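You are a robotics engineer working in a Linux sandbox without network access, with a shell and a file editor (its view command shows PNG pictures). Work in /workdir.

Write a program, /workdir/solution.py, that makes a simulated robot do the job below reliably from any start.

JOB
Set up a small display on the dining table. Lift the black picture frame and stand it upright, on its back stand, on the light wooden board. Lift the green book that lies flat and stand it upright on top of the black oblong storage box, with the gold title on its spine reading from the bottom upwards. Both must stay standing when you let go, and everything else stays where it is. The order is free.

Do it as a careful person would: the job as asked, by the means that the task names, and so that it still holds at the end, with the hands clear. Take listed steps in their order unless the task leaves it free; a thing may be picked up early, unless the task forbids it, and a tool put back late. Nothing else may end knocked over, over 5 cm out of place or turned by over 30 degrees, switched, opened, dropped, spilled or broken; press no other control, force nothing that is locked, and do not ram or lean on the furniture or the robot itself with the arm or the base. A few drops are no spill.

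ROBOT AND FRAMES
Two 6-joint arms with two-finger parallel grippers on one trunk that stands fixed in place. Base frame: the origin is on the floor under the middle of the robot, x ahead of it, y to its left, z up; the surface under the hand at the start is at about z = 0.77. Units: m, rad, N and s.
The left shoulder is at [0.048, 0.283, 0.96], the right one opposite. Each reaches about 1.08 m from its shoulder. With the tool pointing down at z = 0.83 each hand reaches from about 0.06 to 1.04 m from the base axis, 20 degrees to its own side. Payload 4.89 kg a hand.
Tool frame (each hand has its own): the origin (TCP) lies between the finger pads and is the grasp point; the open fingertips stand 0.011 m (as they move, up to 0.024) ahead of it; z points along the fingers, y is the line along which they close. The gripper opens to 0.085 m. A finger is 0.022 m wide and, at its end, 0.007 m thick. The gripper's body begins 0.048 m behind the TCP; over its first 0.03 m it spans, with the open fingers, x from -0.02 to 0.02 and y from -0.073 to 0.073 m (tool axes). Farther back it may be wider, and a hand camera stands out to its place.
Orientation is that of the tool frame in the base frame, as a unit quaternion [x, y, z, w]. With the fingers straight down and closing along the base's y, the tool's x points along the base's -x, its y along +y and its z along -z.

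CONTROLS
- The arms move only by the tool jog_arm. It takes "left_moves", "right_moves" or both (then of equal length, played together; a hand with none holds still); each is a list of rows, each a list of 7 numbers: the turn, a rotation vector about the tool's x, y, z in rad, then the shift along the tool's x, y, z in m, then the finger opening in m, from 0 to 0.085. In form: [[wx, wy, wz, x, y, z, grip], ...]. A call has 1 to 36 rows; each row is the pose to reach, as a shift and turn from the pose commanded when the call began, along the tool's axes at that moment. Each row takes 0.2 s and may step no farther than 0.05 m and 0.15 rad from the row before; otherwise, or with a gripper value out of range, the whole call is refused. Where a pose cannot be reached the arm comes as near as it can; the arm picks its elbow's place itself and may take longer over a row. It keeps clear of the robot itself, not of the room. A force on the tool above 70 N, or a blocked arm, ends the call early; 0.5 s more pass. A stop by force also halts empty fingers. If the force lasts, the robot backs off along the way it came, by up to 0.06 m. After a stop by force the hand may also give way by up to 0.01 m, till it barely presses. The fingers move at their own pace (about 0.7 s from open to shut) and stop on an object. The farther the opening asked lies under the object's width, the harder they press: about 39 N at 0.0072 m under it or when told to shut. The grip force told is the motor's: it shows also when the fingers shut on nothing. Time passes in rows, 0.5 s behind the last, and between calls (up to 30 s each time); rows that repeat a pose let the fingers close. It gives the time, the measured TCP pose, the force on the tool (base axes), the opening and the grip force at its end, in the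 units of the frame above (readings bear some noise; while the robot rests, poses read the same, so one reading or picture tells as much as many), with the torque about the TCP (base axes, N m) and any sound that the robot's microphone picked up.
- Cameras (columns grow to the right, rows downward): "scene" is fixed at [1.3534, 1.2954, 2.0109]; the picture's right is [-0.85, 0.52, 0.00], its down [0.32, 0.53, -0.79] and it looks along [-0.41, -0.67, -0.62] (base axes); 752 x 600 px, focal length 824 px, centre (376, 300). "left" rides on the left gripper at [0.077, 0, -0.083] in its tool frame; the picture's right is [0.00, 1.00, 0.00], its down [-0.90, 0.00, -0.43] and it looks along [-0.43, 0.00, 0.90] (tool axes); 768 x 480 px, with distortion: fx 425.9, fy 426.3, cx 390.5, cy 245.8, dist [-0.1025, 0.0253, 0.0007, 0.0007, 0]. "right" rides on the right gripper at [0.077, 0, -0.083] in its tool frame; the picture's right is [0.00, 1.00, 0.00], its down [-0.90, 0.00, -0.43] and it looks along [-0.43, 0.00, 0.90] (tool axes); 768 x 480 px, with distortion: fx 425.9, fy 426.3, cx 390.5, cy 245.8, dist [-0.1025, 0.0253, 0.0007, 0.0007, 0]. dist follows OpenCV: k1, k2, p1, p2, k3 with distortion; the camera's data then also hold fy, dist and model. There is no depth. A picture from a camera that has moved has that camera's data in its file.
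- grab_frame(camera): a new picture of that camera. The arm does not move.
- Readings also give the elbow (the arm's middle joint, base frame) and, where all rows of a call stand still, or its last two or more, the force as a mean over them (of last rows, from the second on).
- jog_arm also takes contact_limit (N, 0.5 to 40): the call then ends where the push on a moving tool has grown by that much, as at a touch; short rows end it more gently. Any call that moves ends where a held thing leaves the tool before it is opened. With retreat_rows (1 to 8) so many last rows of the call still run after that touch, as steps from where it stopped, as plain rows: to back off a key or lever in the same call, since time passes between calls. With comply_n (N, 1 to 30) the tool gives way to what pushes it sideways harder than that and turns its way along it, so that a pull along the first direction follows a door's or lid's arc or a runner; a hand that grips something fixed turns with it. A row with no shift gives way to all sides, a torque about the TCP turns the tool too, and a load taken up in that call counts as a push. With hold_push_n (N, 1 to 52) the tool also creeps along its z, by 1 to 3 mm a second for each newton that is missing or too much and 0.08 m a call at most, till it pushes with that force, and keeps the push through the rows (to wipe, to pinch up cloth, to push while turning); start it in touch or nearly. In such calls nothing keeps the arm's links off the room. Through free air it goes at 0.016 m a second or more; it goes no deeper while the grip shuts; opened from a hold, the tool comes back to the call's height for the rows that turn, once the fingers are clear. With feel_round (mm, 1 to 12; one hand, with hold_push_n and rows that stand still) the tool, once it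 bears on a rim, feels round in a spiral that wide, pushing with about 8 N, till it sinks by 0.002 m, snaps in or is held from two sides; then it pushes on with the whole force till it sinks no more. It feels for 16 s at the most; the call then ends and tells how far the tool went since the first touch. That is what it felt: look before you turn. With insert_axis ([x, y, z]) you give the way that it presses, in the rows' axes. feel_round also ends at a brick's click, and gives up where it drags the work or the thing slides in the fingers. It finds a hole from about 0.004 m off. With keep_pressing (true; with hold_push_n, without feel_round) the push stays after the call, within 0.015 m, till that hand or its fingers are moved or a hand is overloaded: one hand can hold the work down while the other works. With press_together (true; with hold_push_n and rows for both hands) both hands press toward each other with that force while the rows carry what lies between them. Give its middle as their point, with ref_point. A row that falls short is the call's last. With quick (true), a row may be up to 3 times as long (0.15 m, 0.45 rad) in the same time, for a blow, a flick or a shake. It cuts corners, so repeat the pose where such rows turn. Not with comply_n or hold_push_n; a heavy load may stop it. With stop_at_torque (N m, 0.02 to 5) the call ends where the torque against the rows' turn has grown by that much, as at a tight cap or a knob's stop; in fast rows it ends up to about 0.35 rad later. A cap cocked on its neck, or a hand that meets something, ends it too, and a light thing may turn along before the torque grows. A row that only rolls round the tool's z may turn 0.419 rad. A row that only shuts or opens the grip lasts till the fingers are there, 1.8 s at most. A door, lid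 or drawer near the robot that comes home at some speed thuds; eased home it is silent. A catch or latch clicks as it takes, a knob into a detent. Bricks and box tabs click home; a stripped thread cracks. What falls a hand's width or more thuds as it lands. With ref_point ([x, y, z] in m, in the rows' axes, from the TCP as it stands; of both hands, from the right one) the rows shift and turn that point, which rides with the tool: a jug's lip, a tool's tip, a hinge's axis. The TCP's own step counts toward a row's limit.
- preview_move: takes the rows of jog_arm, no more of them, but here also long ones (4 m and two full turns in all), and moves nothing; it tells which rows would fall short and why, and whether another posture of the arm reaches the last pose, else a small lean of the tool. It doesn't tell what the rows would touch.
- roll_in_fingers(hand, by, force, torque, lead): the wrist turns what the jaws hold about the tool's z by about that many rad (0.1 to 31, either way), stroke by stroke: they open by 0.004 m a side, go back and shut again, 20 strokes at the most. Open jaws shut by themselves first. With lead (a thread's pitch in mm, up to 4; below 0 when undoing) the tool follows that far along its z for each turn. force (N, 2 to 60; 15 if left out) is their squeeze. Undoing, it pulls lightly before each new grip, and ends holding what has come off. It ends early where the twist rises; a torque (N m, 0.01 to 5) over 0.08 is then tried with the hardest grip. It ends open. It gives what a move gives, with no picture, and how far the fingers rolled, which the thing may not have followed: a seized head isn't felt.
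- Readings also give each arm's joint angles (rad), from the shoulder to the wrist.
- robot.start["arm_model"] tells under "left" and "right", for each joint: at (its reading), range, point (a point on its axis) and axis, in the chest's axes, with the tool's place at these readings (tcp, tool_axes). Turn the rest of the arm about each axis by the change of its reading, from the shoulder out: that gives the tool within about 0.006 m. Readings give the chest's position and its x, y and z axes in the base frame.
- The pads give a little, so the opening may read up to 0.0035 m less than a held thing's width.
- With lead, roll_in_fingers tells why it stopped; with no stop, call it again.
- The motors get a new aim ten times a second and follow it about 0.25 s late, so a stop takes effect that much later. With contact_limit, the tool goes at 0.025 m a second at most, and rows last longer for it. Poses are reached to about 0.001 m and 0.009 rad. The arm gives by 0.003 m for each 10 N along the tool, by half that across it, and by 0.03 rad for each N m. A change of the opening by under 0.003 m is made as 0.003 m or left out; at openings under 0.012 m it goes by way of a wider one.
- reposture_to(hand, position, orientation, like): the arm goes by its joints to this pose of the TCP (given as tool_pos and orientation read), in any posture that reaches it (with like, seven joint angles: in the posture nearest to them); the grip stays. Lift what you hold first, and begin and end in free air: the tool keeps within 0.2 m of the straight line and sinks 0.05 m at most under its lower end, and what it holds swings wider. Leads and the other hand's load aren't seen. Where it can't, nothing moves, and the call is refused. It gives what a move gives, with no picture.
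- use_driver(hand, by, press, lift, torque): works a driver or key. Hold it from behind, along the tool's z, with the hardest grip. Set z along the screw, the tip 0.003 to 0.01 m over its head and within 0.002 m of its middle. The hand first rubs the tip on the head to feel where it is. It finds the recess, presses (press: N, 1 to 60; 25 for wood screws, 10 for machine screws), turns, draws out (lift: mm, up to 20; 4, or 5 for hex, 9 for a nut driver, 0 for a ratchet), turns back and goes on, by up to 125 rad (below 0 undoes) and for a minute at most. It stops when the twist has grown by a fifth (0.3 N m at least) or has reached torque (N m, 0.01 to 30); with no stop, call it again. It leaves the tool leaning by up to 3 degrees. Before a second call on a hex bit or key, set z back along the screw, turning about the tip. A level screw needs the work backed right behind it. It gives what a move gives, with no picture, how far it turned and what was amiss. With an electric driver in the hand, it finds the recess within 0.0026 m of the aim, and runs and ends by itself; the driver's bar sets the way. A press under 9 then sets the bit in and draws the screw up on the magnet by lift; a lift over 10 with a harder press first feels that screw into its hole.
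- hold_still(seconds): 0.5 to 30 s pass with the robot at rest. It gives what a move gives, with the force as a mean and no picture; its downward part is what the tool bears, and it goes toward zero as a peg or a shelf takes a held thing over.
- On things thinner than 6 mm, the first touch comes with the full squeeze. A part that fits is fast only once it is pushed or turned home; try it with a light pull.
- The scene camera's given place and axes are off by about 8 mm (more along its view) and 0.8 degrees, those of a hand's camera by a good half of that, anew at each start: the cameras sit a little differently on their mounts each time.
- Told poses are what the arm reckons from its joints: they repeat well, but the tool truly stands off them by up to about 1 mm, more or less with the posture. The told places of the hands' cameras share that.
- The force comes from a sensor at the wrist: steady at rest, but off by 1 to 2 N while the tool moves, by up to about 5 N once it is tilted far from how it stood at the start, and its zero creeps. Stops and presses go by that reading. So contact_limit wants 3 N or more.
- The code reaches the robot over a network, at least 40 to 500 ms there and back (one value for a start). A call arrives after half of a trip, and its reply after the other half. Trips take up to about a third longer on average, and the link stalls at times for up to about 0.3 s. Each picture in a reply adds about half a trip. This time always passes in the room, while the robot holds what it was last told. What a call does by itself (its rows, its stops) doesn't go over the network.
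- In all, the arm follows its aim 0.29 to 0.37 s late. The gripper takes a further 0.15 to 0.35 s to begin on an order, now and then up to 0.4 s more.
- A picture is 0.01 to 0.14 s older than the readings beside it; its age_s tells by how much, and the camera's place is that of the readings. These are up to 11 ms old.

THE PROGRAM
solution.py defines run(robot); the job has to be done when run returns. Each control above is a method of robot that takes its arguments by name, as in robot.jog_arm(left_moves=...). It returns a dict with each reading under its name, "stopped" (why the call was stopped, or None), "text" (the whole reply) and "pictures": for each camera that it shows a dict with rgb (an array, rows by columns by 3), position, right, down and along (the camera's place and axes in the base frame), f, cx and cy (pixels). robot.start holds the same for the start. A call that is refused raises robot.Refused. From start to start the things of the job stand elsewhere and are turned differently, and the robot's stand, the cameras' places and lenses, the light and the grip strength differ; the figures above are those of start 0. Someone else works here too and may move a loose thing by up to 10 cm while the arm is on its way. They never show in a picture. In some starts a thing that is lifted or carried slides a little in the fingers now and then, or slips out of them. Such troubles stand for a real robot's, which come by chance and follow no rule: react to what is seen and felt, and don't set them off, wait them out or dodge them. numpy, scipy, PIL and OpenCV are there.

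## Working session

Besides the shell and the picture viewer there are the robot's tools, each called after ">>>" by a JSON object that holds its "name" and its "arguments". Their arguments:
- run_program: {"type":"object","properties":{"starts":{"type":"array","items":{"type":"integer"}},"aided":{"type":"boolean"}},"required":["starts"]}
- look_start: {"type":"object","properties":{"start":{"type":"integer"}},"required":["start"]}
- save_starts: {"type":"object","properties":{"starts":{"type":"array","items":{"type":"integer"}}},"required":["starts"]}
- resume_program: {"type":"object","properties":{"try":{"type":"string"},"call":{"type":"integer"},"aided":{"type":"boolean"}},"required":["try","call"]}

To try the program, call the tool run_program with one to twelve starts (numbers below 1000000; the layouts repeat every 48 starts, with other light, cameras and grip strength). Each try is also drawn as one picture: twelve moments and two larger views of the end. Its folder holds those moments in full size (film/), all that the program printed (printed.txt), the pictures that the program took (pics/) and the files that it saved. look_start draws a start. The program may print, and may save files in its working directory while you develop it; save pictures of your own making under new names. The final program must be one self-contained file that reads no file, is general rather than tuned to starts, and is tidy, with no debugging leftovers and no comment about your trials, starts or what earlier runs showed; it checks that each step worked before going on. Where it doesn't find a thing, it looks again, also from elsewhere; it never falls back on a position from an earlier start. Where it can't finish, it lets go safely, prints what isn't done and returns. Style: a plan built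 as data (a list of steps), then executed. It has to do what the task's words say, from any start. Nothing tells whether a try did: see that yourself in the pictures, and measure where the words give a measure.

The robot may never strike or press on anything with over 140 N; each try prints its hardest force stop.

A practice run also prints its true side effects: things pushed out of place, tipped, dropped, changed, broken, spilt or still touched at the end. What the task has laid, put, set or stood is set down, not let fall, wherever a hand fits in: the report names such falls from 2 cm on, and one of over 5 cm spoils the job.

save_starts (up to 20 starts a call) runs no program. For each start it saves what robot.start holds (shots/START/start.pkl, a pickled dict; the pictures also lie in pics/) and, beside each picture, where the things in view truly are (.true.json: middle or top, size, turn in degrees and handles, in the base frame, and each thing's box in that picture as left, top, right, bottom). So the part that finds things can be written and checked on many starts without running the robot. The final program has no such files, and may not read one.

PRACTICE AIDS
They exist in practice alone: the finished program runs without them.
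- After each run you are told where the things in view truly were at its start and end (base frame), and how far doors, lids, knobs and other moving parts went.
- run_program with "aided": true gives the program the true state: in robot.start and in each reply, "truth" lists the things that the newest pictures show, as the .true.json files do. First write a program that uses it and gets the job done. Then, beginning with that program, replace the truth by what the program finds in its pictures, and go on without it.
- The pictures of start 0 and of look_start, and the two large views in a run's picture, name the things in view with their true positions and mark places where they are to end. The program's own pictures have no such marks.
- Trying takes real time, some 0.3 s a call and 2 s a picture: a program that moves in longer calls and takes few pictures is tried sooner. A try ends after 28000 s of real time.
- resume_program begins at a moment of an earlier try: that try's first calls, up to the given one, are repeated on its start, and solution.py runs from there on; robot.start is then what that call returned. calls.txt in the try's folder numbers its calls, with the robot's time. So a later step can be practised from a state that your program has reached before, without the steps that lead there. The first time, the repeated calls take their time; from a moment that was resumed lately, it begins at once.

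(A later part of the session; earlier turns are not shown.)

View /workdir/dev/sheet0.png

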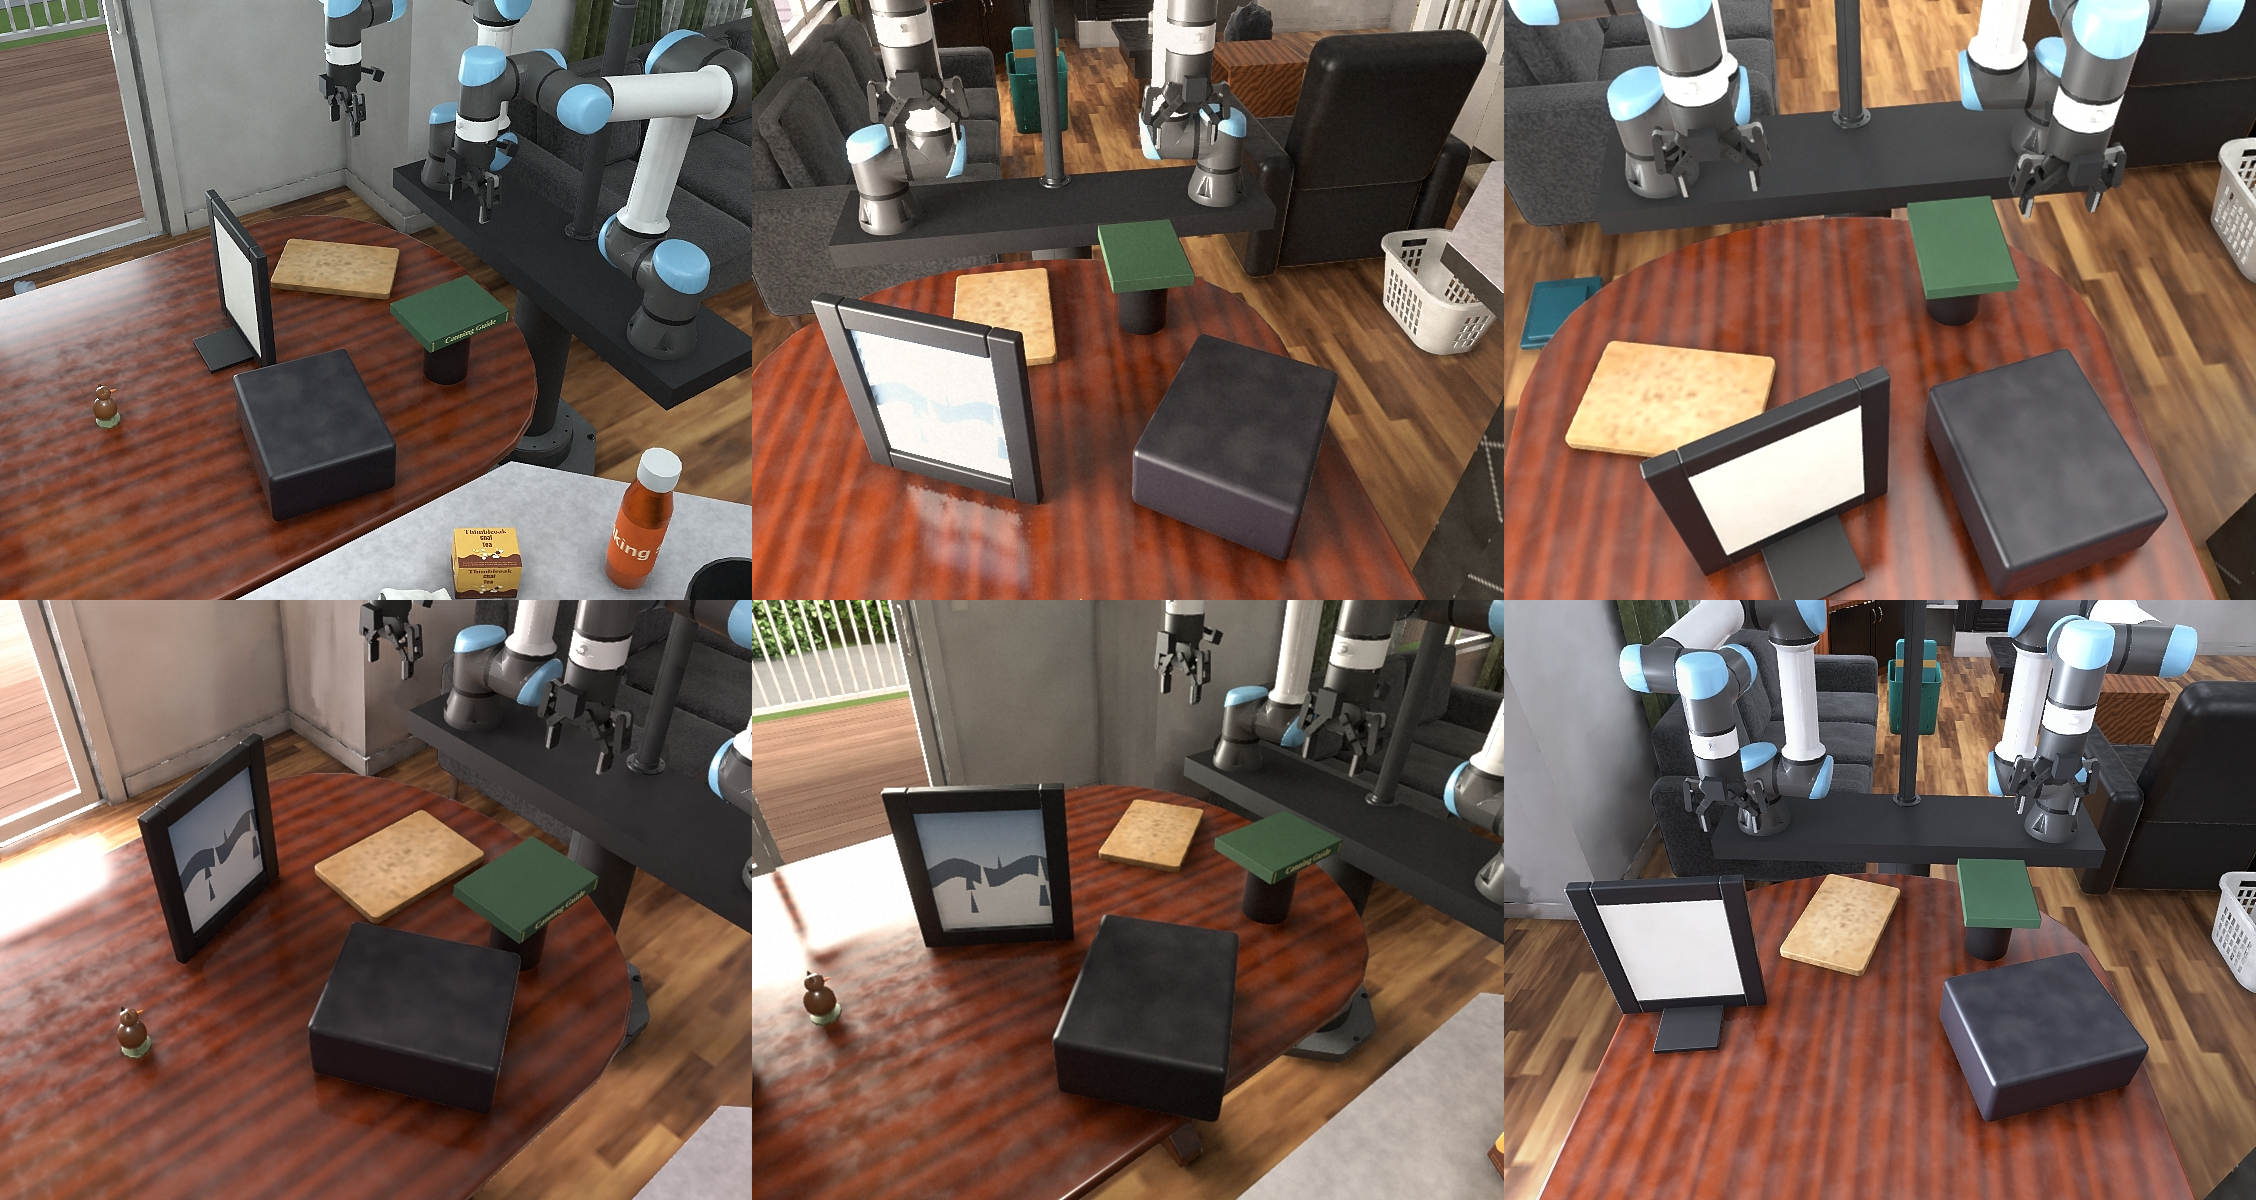

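View /workdir/dev/sheet1.png

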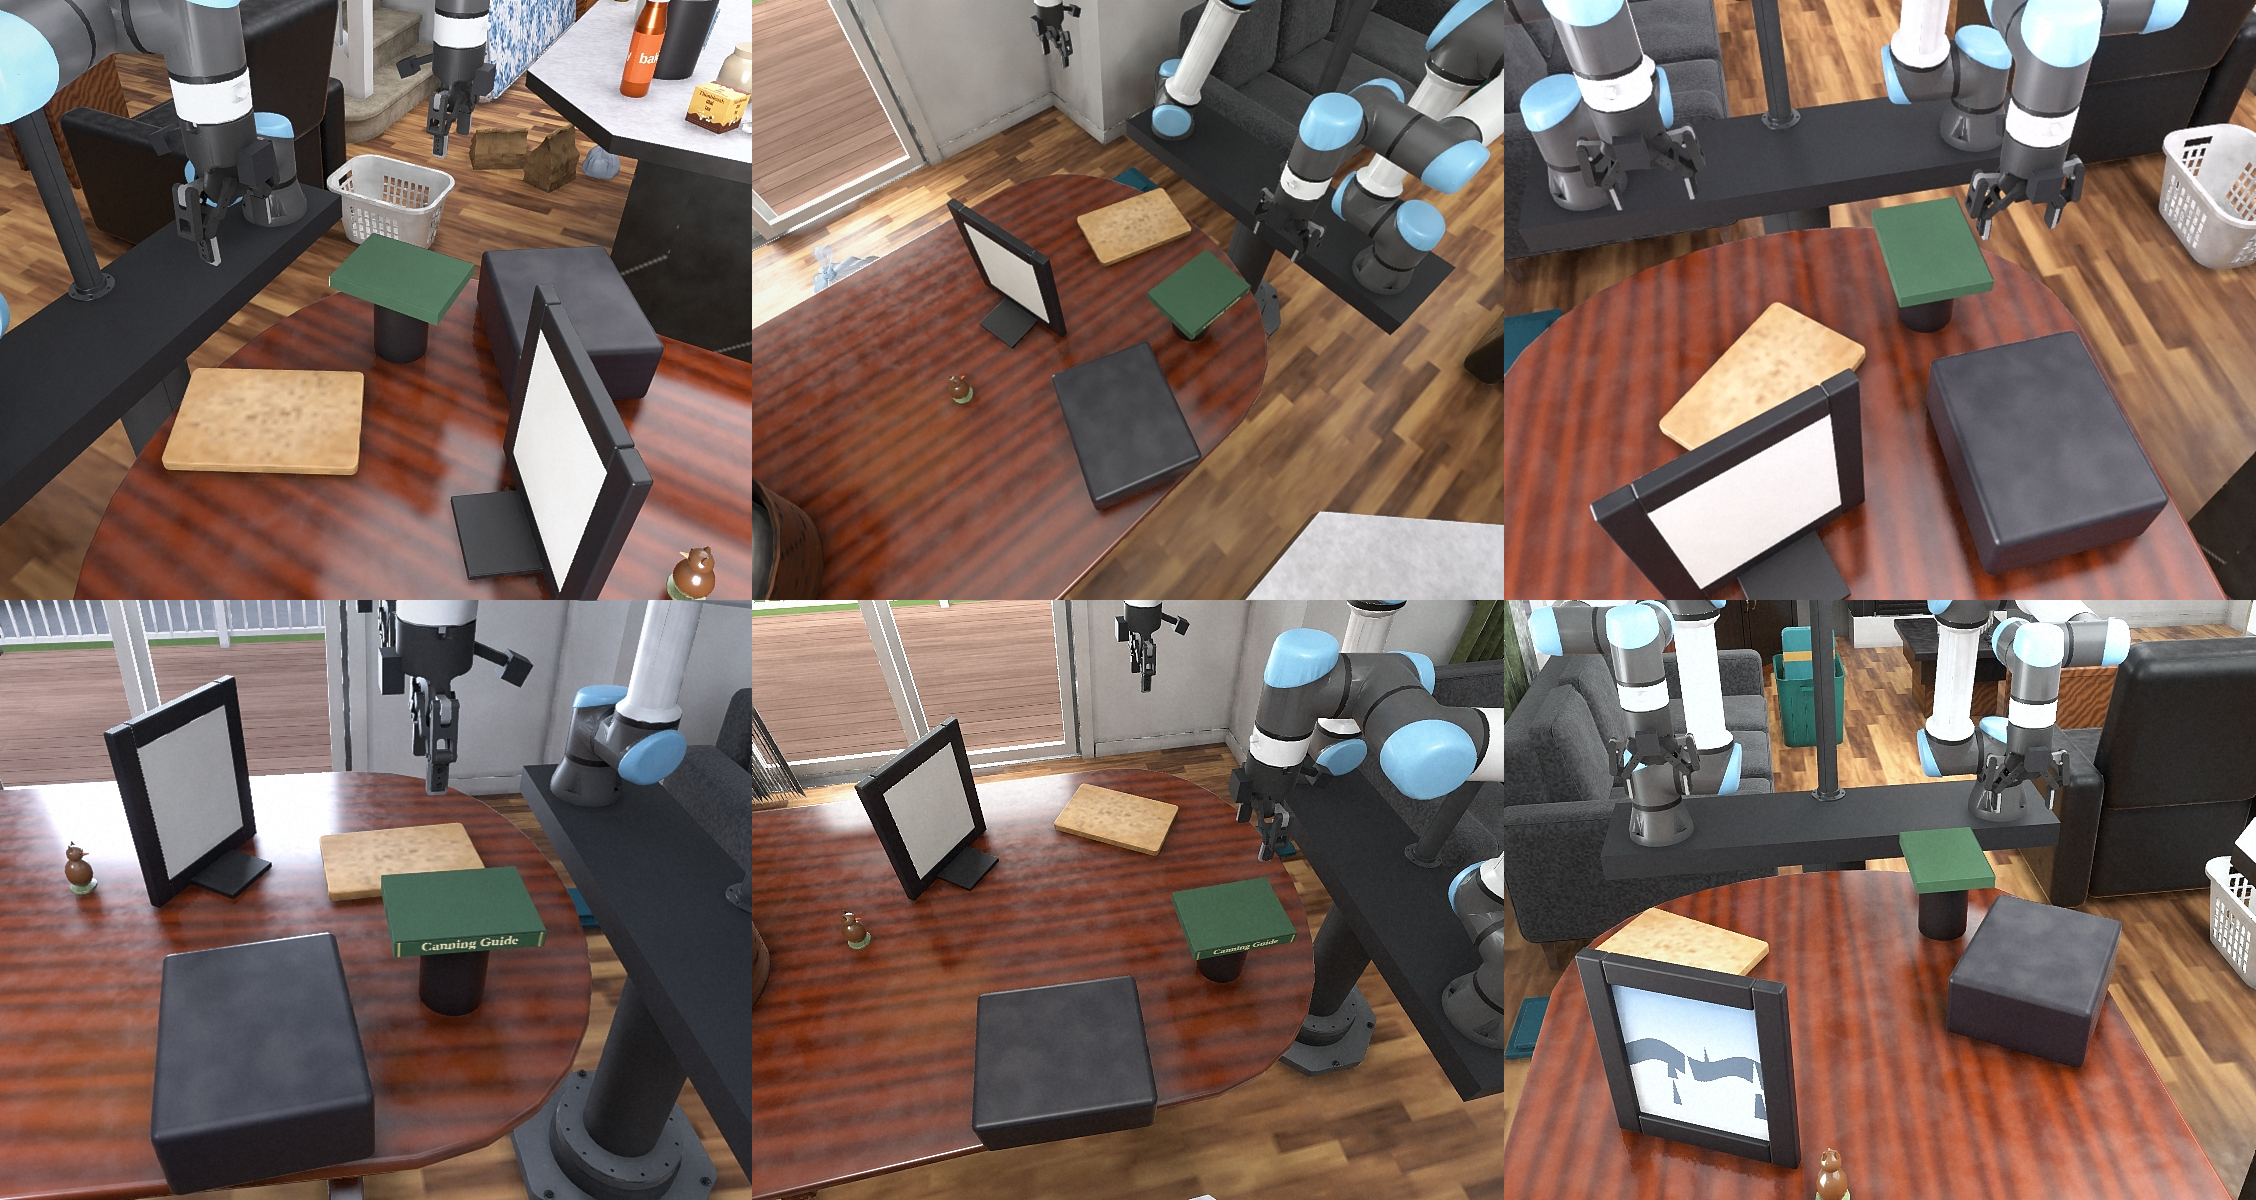

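View /workdir/dev/sheet2.png

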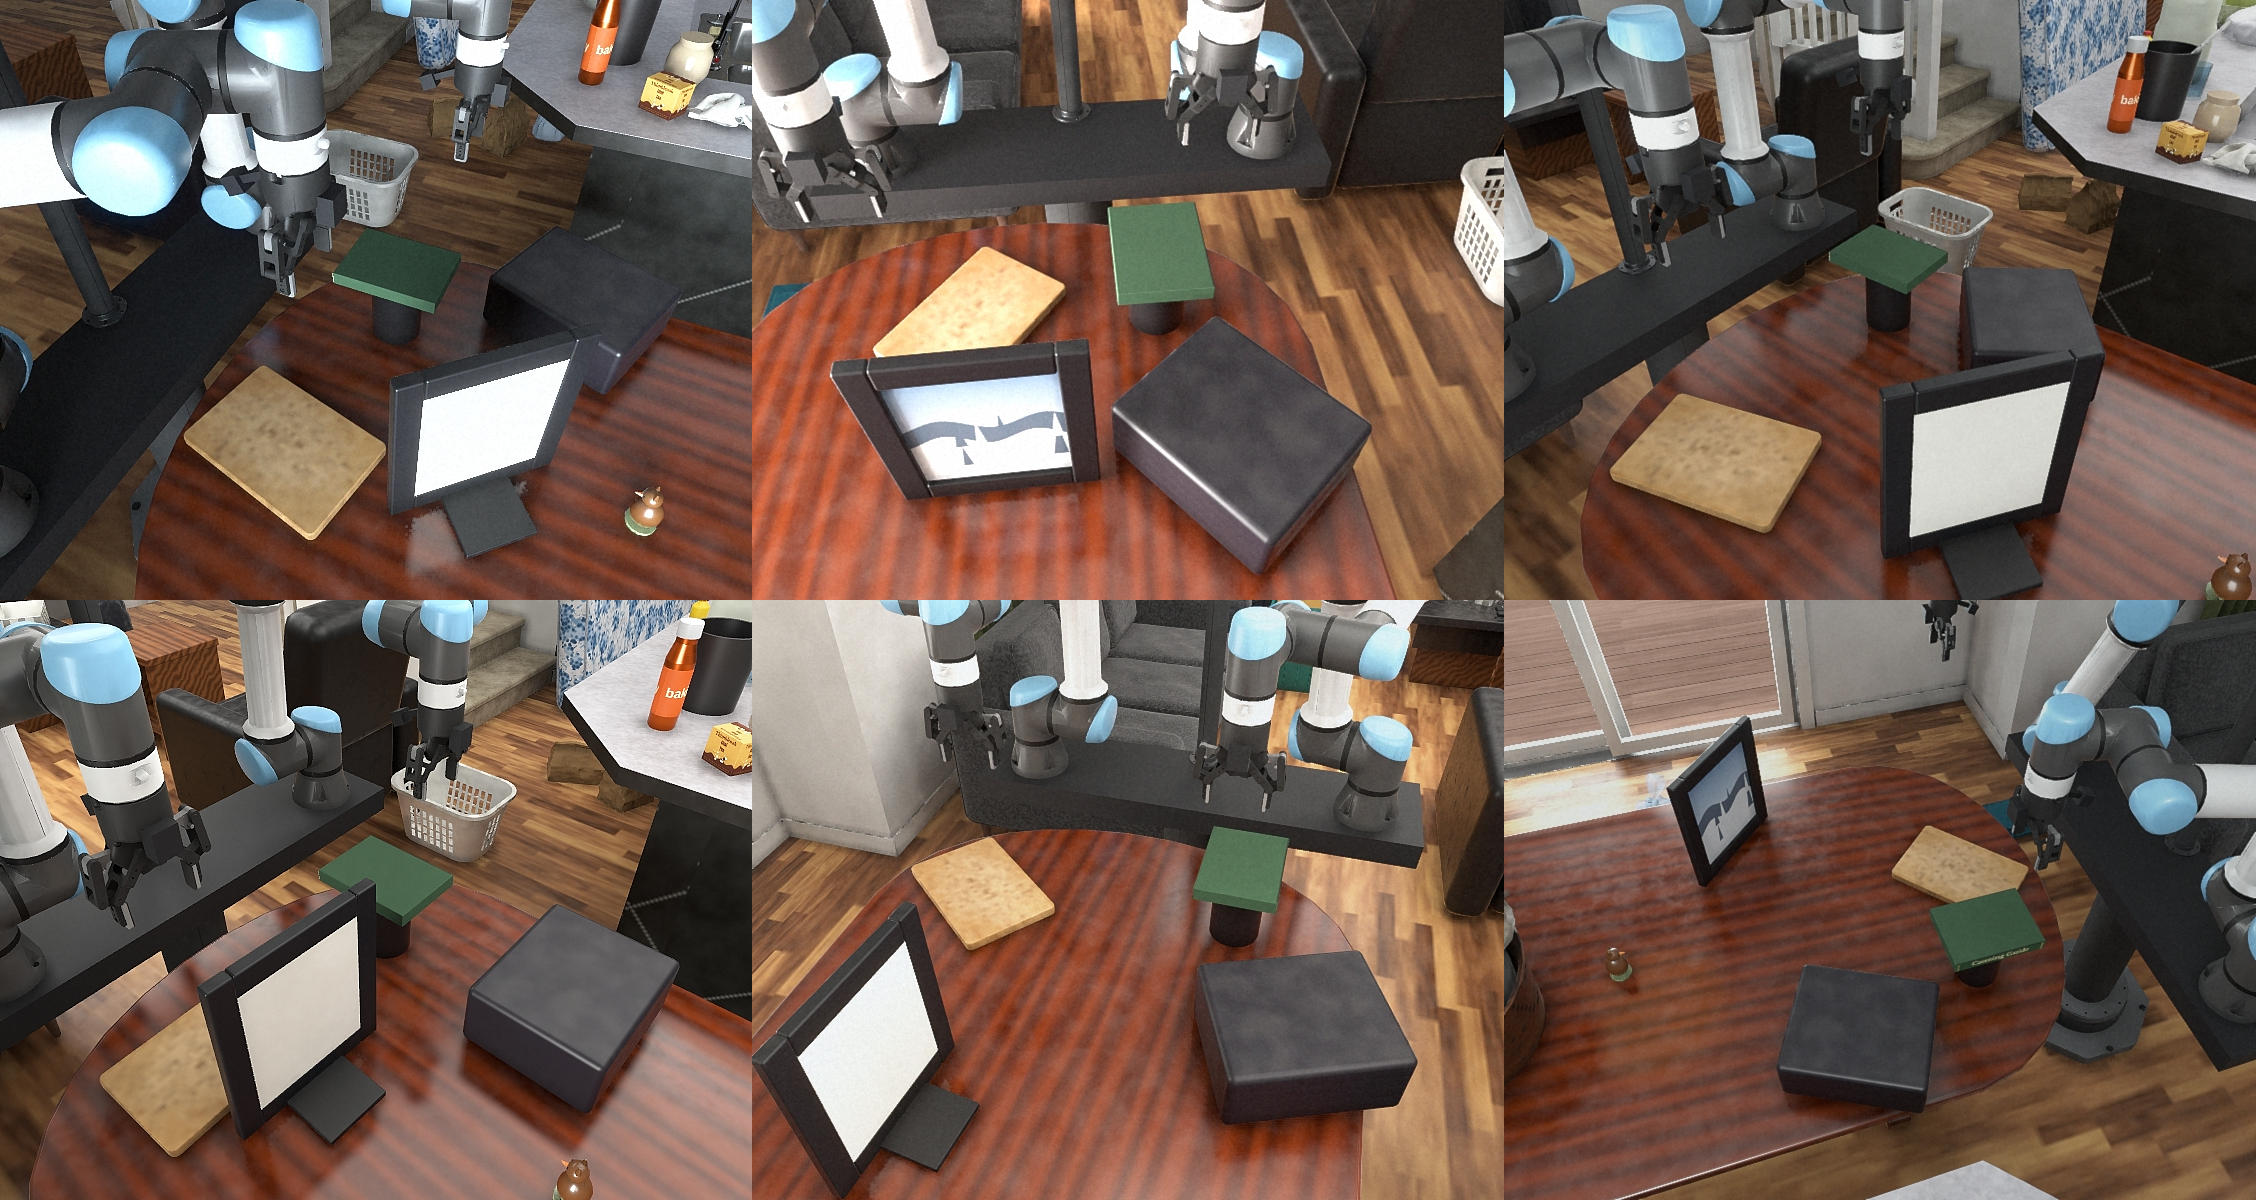

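```bash
cd /workdir; cat > dev/kin0.py <<'E'
import numpy as np, pickle, json, glob
from scipy.spatial.transform import Rotation as Rot
L1,L2,D4,D5,D6=0.425,0.392,0.134,0.1,0.242
Z=np.array([0,0,1.])
def fk(q,s):
    q1,q2,q3,q4,q5,q6=q
    u=np.array([np.cos(q1),-np.sin(q1),0]); v=np.array([np.sin(q1),np.cos(q1),0])
    b=np.array([0.06,0.42,0.96])
    th=q2+q3-q4
    w=np.cos(th)*u-np.sin(th)*Z; n=np.sin(th)*u+np.cos(th)*Z
    c=b+L1*(np.sin(q2)*u+np.cos(q2)*Z)+L2*(np.sin(q2+q3)*u+np.cos(q2+q3)*Z)-D4*v+D5*w
    z=-np.cos(q5)*v-np.sin(q5)*n
    x0=-w; y0=np.cross(z,x0)
    x=np.cos(q6)*x0-np.sin(q6)*y0; y=np.cross(z,x)
    p=c+D6*z; R=np.stack([x,y,z],1)
    M=np.diag([1,s,1.])
    return M@p, M@R@M
LO=np.array([-2.96706,-1.65806,0.03491,-1.15192,-2.96706,-3.05433]);HI=np.array([2.96706,1.95477,2.86234,4.76475,2.96706,3.05433])
def ik(p,R,s,flip):
    M=np.diag([1,s,1.]); p=M@p; R=M@R@M
    z=R[:,2]; c=p-D6*z-np.array([0.06,0.42,0.96])
    r=np.hypot(c[0],c[1])
    if r<D4: return None
    q1=-np.arctan2(c[1],c[0])-np.arcsin(D4/r)
    u=np.array([np.cos(q1),-np.sin(q1),0]); v=np.array([np.sin(q1),np.cos(q1),0])
    q5=flip*np.arccos(np.clip(-z@v,-1,1))
    th=np.arctan2(-flip*z@u,-flip*z[2])
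    w=np.cos(th)*u-np.sin(th)*Z
    a=c-D5*w; ar,az=a@u,a[2]
    k=(ar*ar+az*az-L1*L1-L2*L2)/(2*L1*L2)
    if abs(k)>1: return None
    q3=np.arccos(k); q2=np.arctan2(ar,az)-np.arctan2(L2*np.sin(q3),L1+L2*np.cos(q3))
    q4=(q2+q3-th-LO[3])%(2*np.pi)+LO[3]
    x0=-w;y0=np.cross(z,x0)
    q6=np.arctan2(-R[:,0]@y0,R[:,0]@x0)
    q=np.array([q1,q2,q3,q4,q5,q6])
    if (q<LO).any() or (q>HI).any(): return None
    return q
def truth(i):
    T={}
    for c in ['scene','left','right']:
        for t in json.load(open(f'/workdir/shots/{i}/pics/000_{c}.true.json'))['things']: T[t['name']]=t
    return T
if __name__=='__main__':
    E=[]
    for i in range(36):
        st=pickle.load(open(f'shots/{i}/start.pkl','rb'))
        for h,s in (('left',1),('right',-1)):
            q=np.delete(st[h+'_joint angles'],2)
            p,R=fk(q,s); Rt=Rot.from_quat(st[h+'_orientation']).as_matrix()
            E.append([*(p-st[h+'_tool_pos']),Rot.from_matrix(R.T@Rt).magnitude(),np.abs(ik(p,R,s,1)-q).max()])
    print(np.abs(E).max(0))
    for i in range(36):
        t=truth(i)['standing picture']; yaw=np.radians(t['yaw'])
        ex=np.array([np.cos(yaw),np.sin(yaw),0]); ey=np.cross(Z,ex)
        c=np.array(t['centre']); c=c-0.05*ey
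        out=''
        for s in (-1,1):
            ok=[]
            for tilt in range(-50,51,10):
                a=np.radians(tilt); z=-np.cos(a)*Z+np.sin(a)*ex
                good=False
                for sg in (1,-1):
                    y=sg*ey; R=np.stack([np.cross(y,z),y,z],1)
                    q=ik(np.array([c[0],c[1],1.08+0.04]),R,s,1)
                    if q is not None and q[2]>0.2: good=True
                ok.append('#' if good else '.')
            out+=' '+''.join(ok)
        print(i,np.round(c[:2],2),t['yaw'],out)
E
python3 dev/kin0.py
```

```text
[5.29738737e-04 9.15473680e-04 1.20826622e-03 3.26886669e-03
 8.88178420e-16]
0 [ 0.86 -0.08] -92.0  ###........ ..........#
1 [ 0.86 -0.23] 64.0  ......##### ...........
2 [ 0.86 -0.18] -72.0  .........## ..........#
3 [ 0.91 -0.25] -163.0  ####....... ...........
4 [ 1.02 -0.1 ] 150.0  ........... ...........
5 [ 0.72 -0.44] -83.0  ########### ...........
6 [ 0.86 -0.06] 125.0  #.......... ###........
7 [ 0.88 -0.16] -77.0  ........... ...........
8 [ 0.89 -0.14] -70.0  ........... ..........#
9 [ 0.87 -0.25] 55.0  ......##### ...........
10 [ 1.09 -0.26] 51.0  ........... ...........
11 [ 1.02 -0.28] 66.0  ........... ...........
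12 [ 0.72 -0.05] -137.0  #######.... ######.....
13 [ 0.83 -0.14] 91.0  ......##### #..........
14 [ 0.94 -0.12] -126.0  ###........ ...........
15 [ 0.63 -0.19] -93.0  ########### ......#####
16 [ 1.08 -0.26] -6.0  ........... ...........
17 [ 1.04 -0.35] -135.0  #.......... ...........
18 [ 1.04 -0.25] -166.0  ##......... ...........
19 [ 0.8  -0.12] -116.0  ######..... ...........
20 [ 0.84 -0.35] -87.0  ########### ...........
21 [ 0.98 -0.31] 102.0  ........... ...........
22 [ 0.94 -0.34] 32.0  .......#### ...........
23 [ 0.7  -0.37] -75.0  ########### ..........#
24 [ 1.   -0.07] -80.0  ........... ...........
25 [ 0.75 -0.42] -161.0  ########... ...........
26 [ 0.75 -0.39] -151.0  #########.. ...........
27 [ 0.92 -0.18] -12.0  .......#### ...........
28 [ 0.76 -0.36] -114.0  ########### ...........
29 [ 0.75 -0.35] -83.0  ########### ...........
30 [ 0.74 -0.33] -37.0  ..######### ..........#
31 [ 0.87 -0.33] -145.0  #####...... ...........
32 [ 0.77 -0.06] 166.0  ######..... #####......
33 [ 0.79 -0.25] -94.0  ########### ...........
34 [ 0.9  -0.34] 88.0  ........... ...........
35 [ 0.95 -0.06] 113.0  ........... ...........
```

```bash
cd /workdir; cat > dev/reach.py <<'E'
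import sys; sys.path.insert(0,'dev')
from kin0 import *
for i in range(36):
    t=truth(i)['standing picture']; yaw=np.radians(t['yaw'])
    ex=np.array([np.cos(yaw),np.sin(yaw),0]); ey=np.cross(Z,ex)
    c=np.array(t['centre']); c=c-0.05*ey
    out=''
    for s in (-1,1):
        best=None; side=None
        for off in np.arange(-0.125,0.126,0.025):
          for h in ([1.083] if abs(off)<0.12 else np.arange(0.85,1.09,0.04)):
            for tilt in range(-110,111,5):
                a=np.radians(tilt); z=-np.cos(a)*Z+np.sin(a)*ex
                if abs(off)<0.12 and abs(tilt)>55: continue
                if abs(off)>0.12 and (tilt*off>0 or (abs(tilt)<40 and h<1.07)): continue
                for sg in (1,-1):
                  for fl in (1,-1):
                    y=sg*ey; R=np.stack([np.cross(y,z),y,z],1)
                    p=np.array([c[0],c[1],h+0.015])+off*ex
                    q=ik(p,R,s,fl)
                    if q is not None and q[2]>0.15:
                        k=(round(abs(off),3),-fl,-round(q[2],2),round(h,2),tilt)
                        if best is None or k<best: best=k
        out+=' | '+(' '.join(f'{float(x):g}' for x in best) if best else '-')
    print(i,np.round(c[:2],2),t['yaw'],out)
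E
python3 dev/reach.py
```

```text
0 [ 0.86 -0.08] -92.0  | 0 -1 -0.86 1.08 -55 | 0 -1 -0.51 1.08 55
1 [ 0.86 -0.23] 64.0  | 0 -1 -1.29 1.08 55 | -
2 [ 0.86 -0.18] -72.0  | 0 -1 -0.49 1.08 55 | 0 -1 -0.56 1.08 55
3 [ 0.91 -0.25] -163.0  | 0 -1 -1.37 1.08 -55 | -
4 [ 1.02 -0.1 ] 150.0  | 0.05 -1 -0.23 1.08 -55 | 0.05 -1 -0.35 1.08 -55
5 [ 0.72 -0.44] -83.0  | 0 -1 -1.46 1.08 55 | 0.075 -1 -0.32 1.08 55
6 [ 0.86 -0.06] 125.0  | 0 -1 -0.45 1.08 -55 | 0 -1 -1.05 1.08 -55
7 [ 0.88 -0.16] -77.0  | 0.075 -1 -0.25 1.08 -55 | 0 -1 -0.39 1.08 55
8 [ 0.89 -0.14] -70.0  | 0.075 -1 -0.15 1.08 55 | 0 -1 -0.54 1.08 55
9 [ 0.87 -0.25] 55.0  | 0 -1 -1.33 1.08 55 | -
10 [ 1.09 -0.26] 51.0  | 0.05 -1 -0.16 1.08 55 | -
11 [ 1.02 -0.28] 66.0  | 0.025 -1 -0.27 1.08 55 | -
12 [ 0.72 -0.05] -137.0  | 0 -1 -1.75 1.08 -55 | 0 -1 -0.94 1.08 -55
13 [ 0.83 -0.14] 91.0  | 0 -1 -0.96 1.08 55 | 0 -1 -0.62 1.08 -55
14 [ 0.94 -0.12] -126.0  | 0 -1 -0.96 1.08 -55 | -
15 [ 0.63 -0.19] -93.0  | 0 -1 -1.7 1.08 -55 | 0 -1 -1.27 1.08 55
16 [ 1.08 -0.26] -6.0  | 0 -1 -0.42 1.08 55 | -
17 [ 1.04 -0.35] -135.0  | 0 -1 -0.59 1.08 -55 | -
18 [ 1.04 -0.25] -166.0  | 0 -1 -0.77 1.08 -55 | -
19 [ 0.8  -0.12] -116.0  | 0 -1 -1.46 1.08 -55 | 0.125 -1 -0.27 0.85 40
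20 [ 0.84 -0.35] -87.0  | 0 -1 -0.75 1.08 55 | 0.125 -1 -0.6 0.85 60
21 [ 0.98 -0.31] 102.0  | - | -
22 [ 0.94 -0.34] 32.0  | 0 -1 -1.26 1.08 55 | -
23 [ 0.7  -0.37] -75.0  | 0 -1 -1.55 1.08 55 | 0 -1 -0.49 1.08 55
24 [ 1.   -0.07] -80.0  | - | 0.125 -1 -0.53 0.85 65
25 [ 0.75 -0.42] -161.0  | 0 -1 -1.93 1.08 -55 | -
26 [ 0.75 -0.39] -151.0  | 0 -1 -1.9 1.08 -55 | -
27 [ 0.92 -0.18] -12.0  | 0 -1 -1.19 1.08 55 | 0.025 -1 -0.36 1.08 55
28 [ 0.76 -0.36] -114.0  | 0 -1 -1.53 1.08 -55 | -
29 [ 0.75 -0.35] -83.0  | 0 -1 -1.24 1.08 55 | 0.025 -1 -0.37 1.08 55
30 [ 0.74 -0.33] -37.0  | 0 -1 -1.78 1.08 55 | 0 -1 -0.64 1.08 55
31 [ 0.87 -0.33] -145.0  | 0 -1 -1.48 1.08 -55 | -
32 [ 0.77 -0.06] 166.0  | 0 -1 -1.47 1.08 -55 | 0 -1 -1.37 1.08 -55
33 [ 0.79 -0.25] -94.0  | 0 -1 -1.2 1.08 -55 | 0 -1 -0.17 1.08 55
34 [ 0.9  -0.34] 88.0  | 0 -1 -0.34 1.08 55 | -
35 [ 0.95 -0.06] 113.0  | - | 0 -1 -0.4 1.08 -55
```

```bash
cd /workdir; cat > dev/z.py <<'E'
import sys; sys.path.insert(0,'dev')
from kin0 import *
import cv2
st=pickle.load(open('shots/9/start.pkl','rb')); p=st['pictures']['scene']
im=cv2.resize(p['rgb'][0:520,330:752],None,fx=2.2,fy=2.2,interpolation=cv2.INTER_CUBIC)
im=(255*(im/255.)**0.6).astype(np.uint8)
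def pr(X):
    d=np.array(X)-p['position']; z=d@p['along']; return ((p['cx']+p['f']*(d@p['right'])/z-330)*2.2,(p['cy']+p['f']*(d@p['down'])/z)*2.2)
t=np.array(st['left_tool_pos'])
for dz in np.arange(0,0.2,0.02):
    for dx in np.arange(-0.1,0.061,0.02):
        cv2.circle(im,tuple(int(a) for a in pr(t+[dx,0,dz])),2,(255,0,0),-1)
for z in (0.77,0.905,0.92):
  for a in np.arange(0,6.28,0.2): cv2.circle(im,tuple(int(a) for a in pr([0.47+0.05*np.cos(a),0.13+0.05*np.sin(a),z])),1,(0,255,255),-1)
cv2.imwrite('dev/v.png',im[...,::-1])
E
python3 dev/z.py
```

```text
(no output)
```

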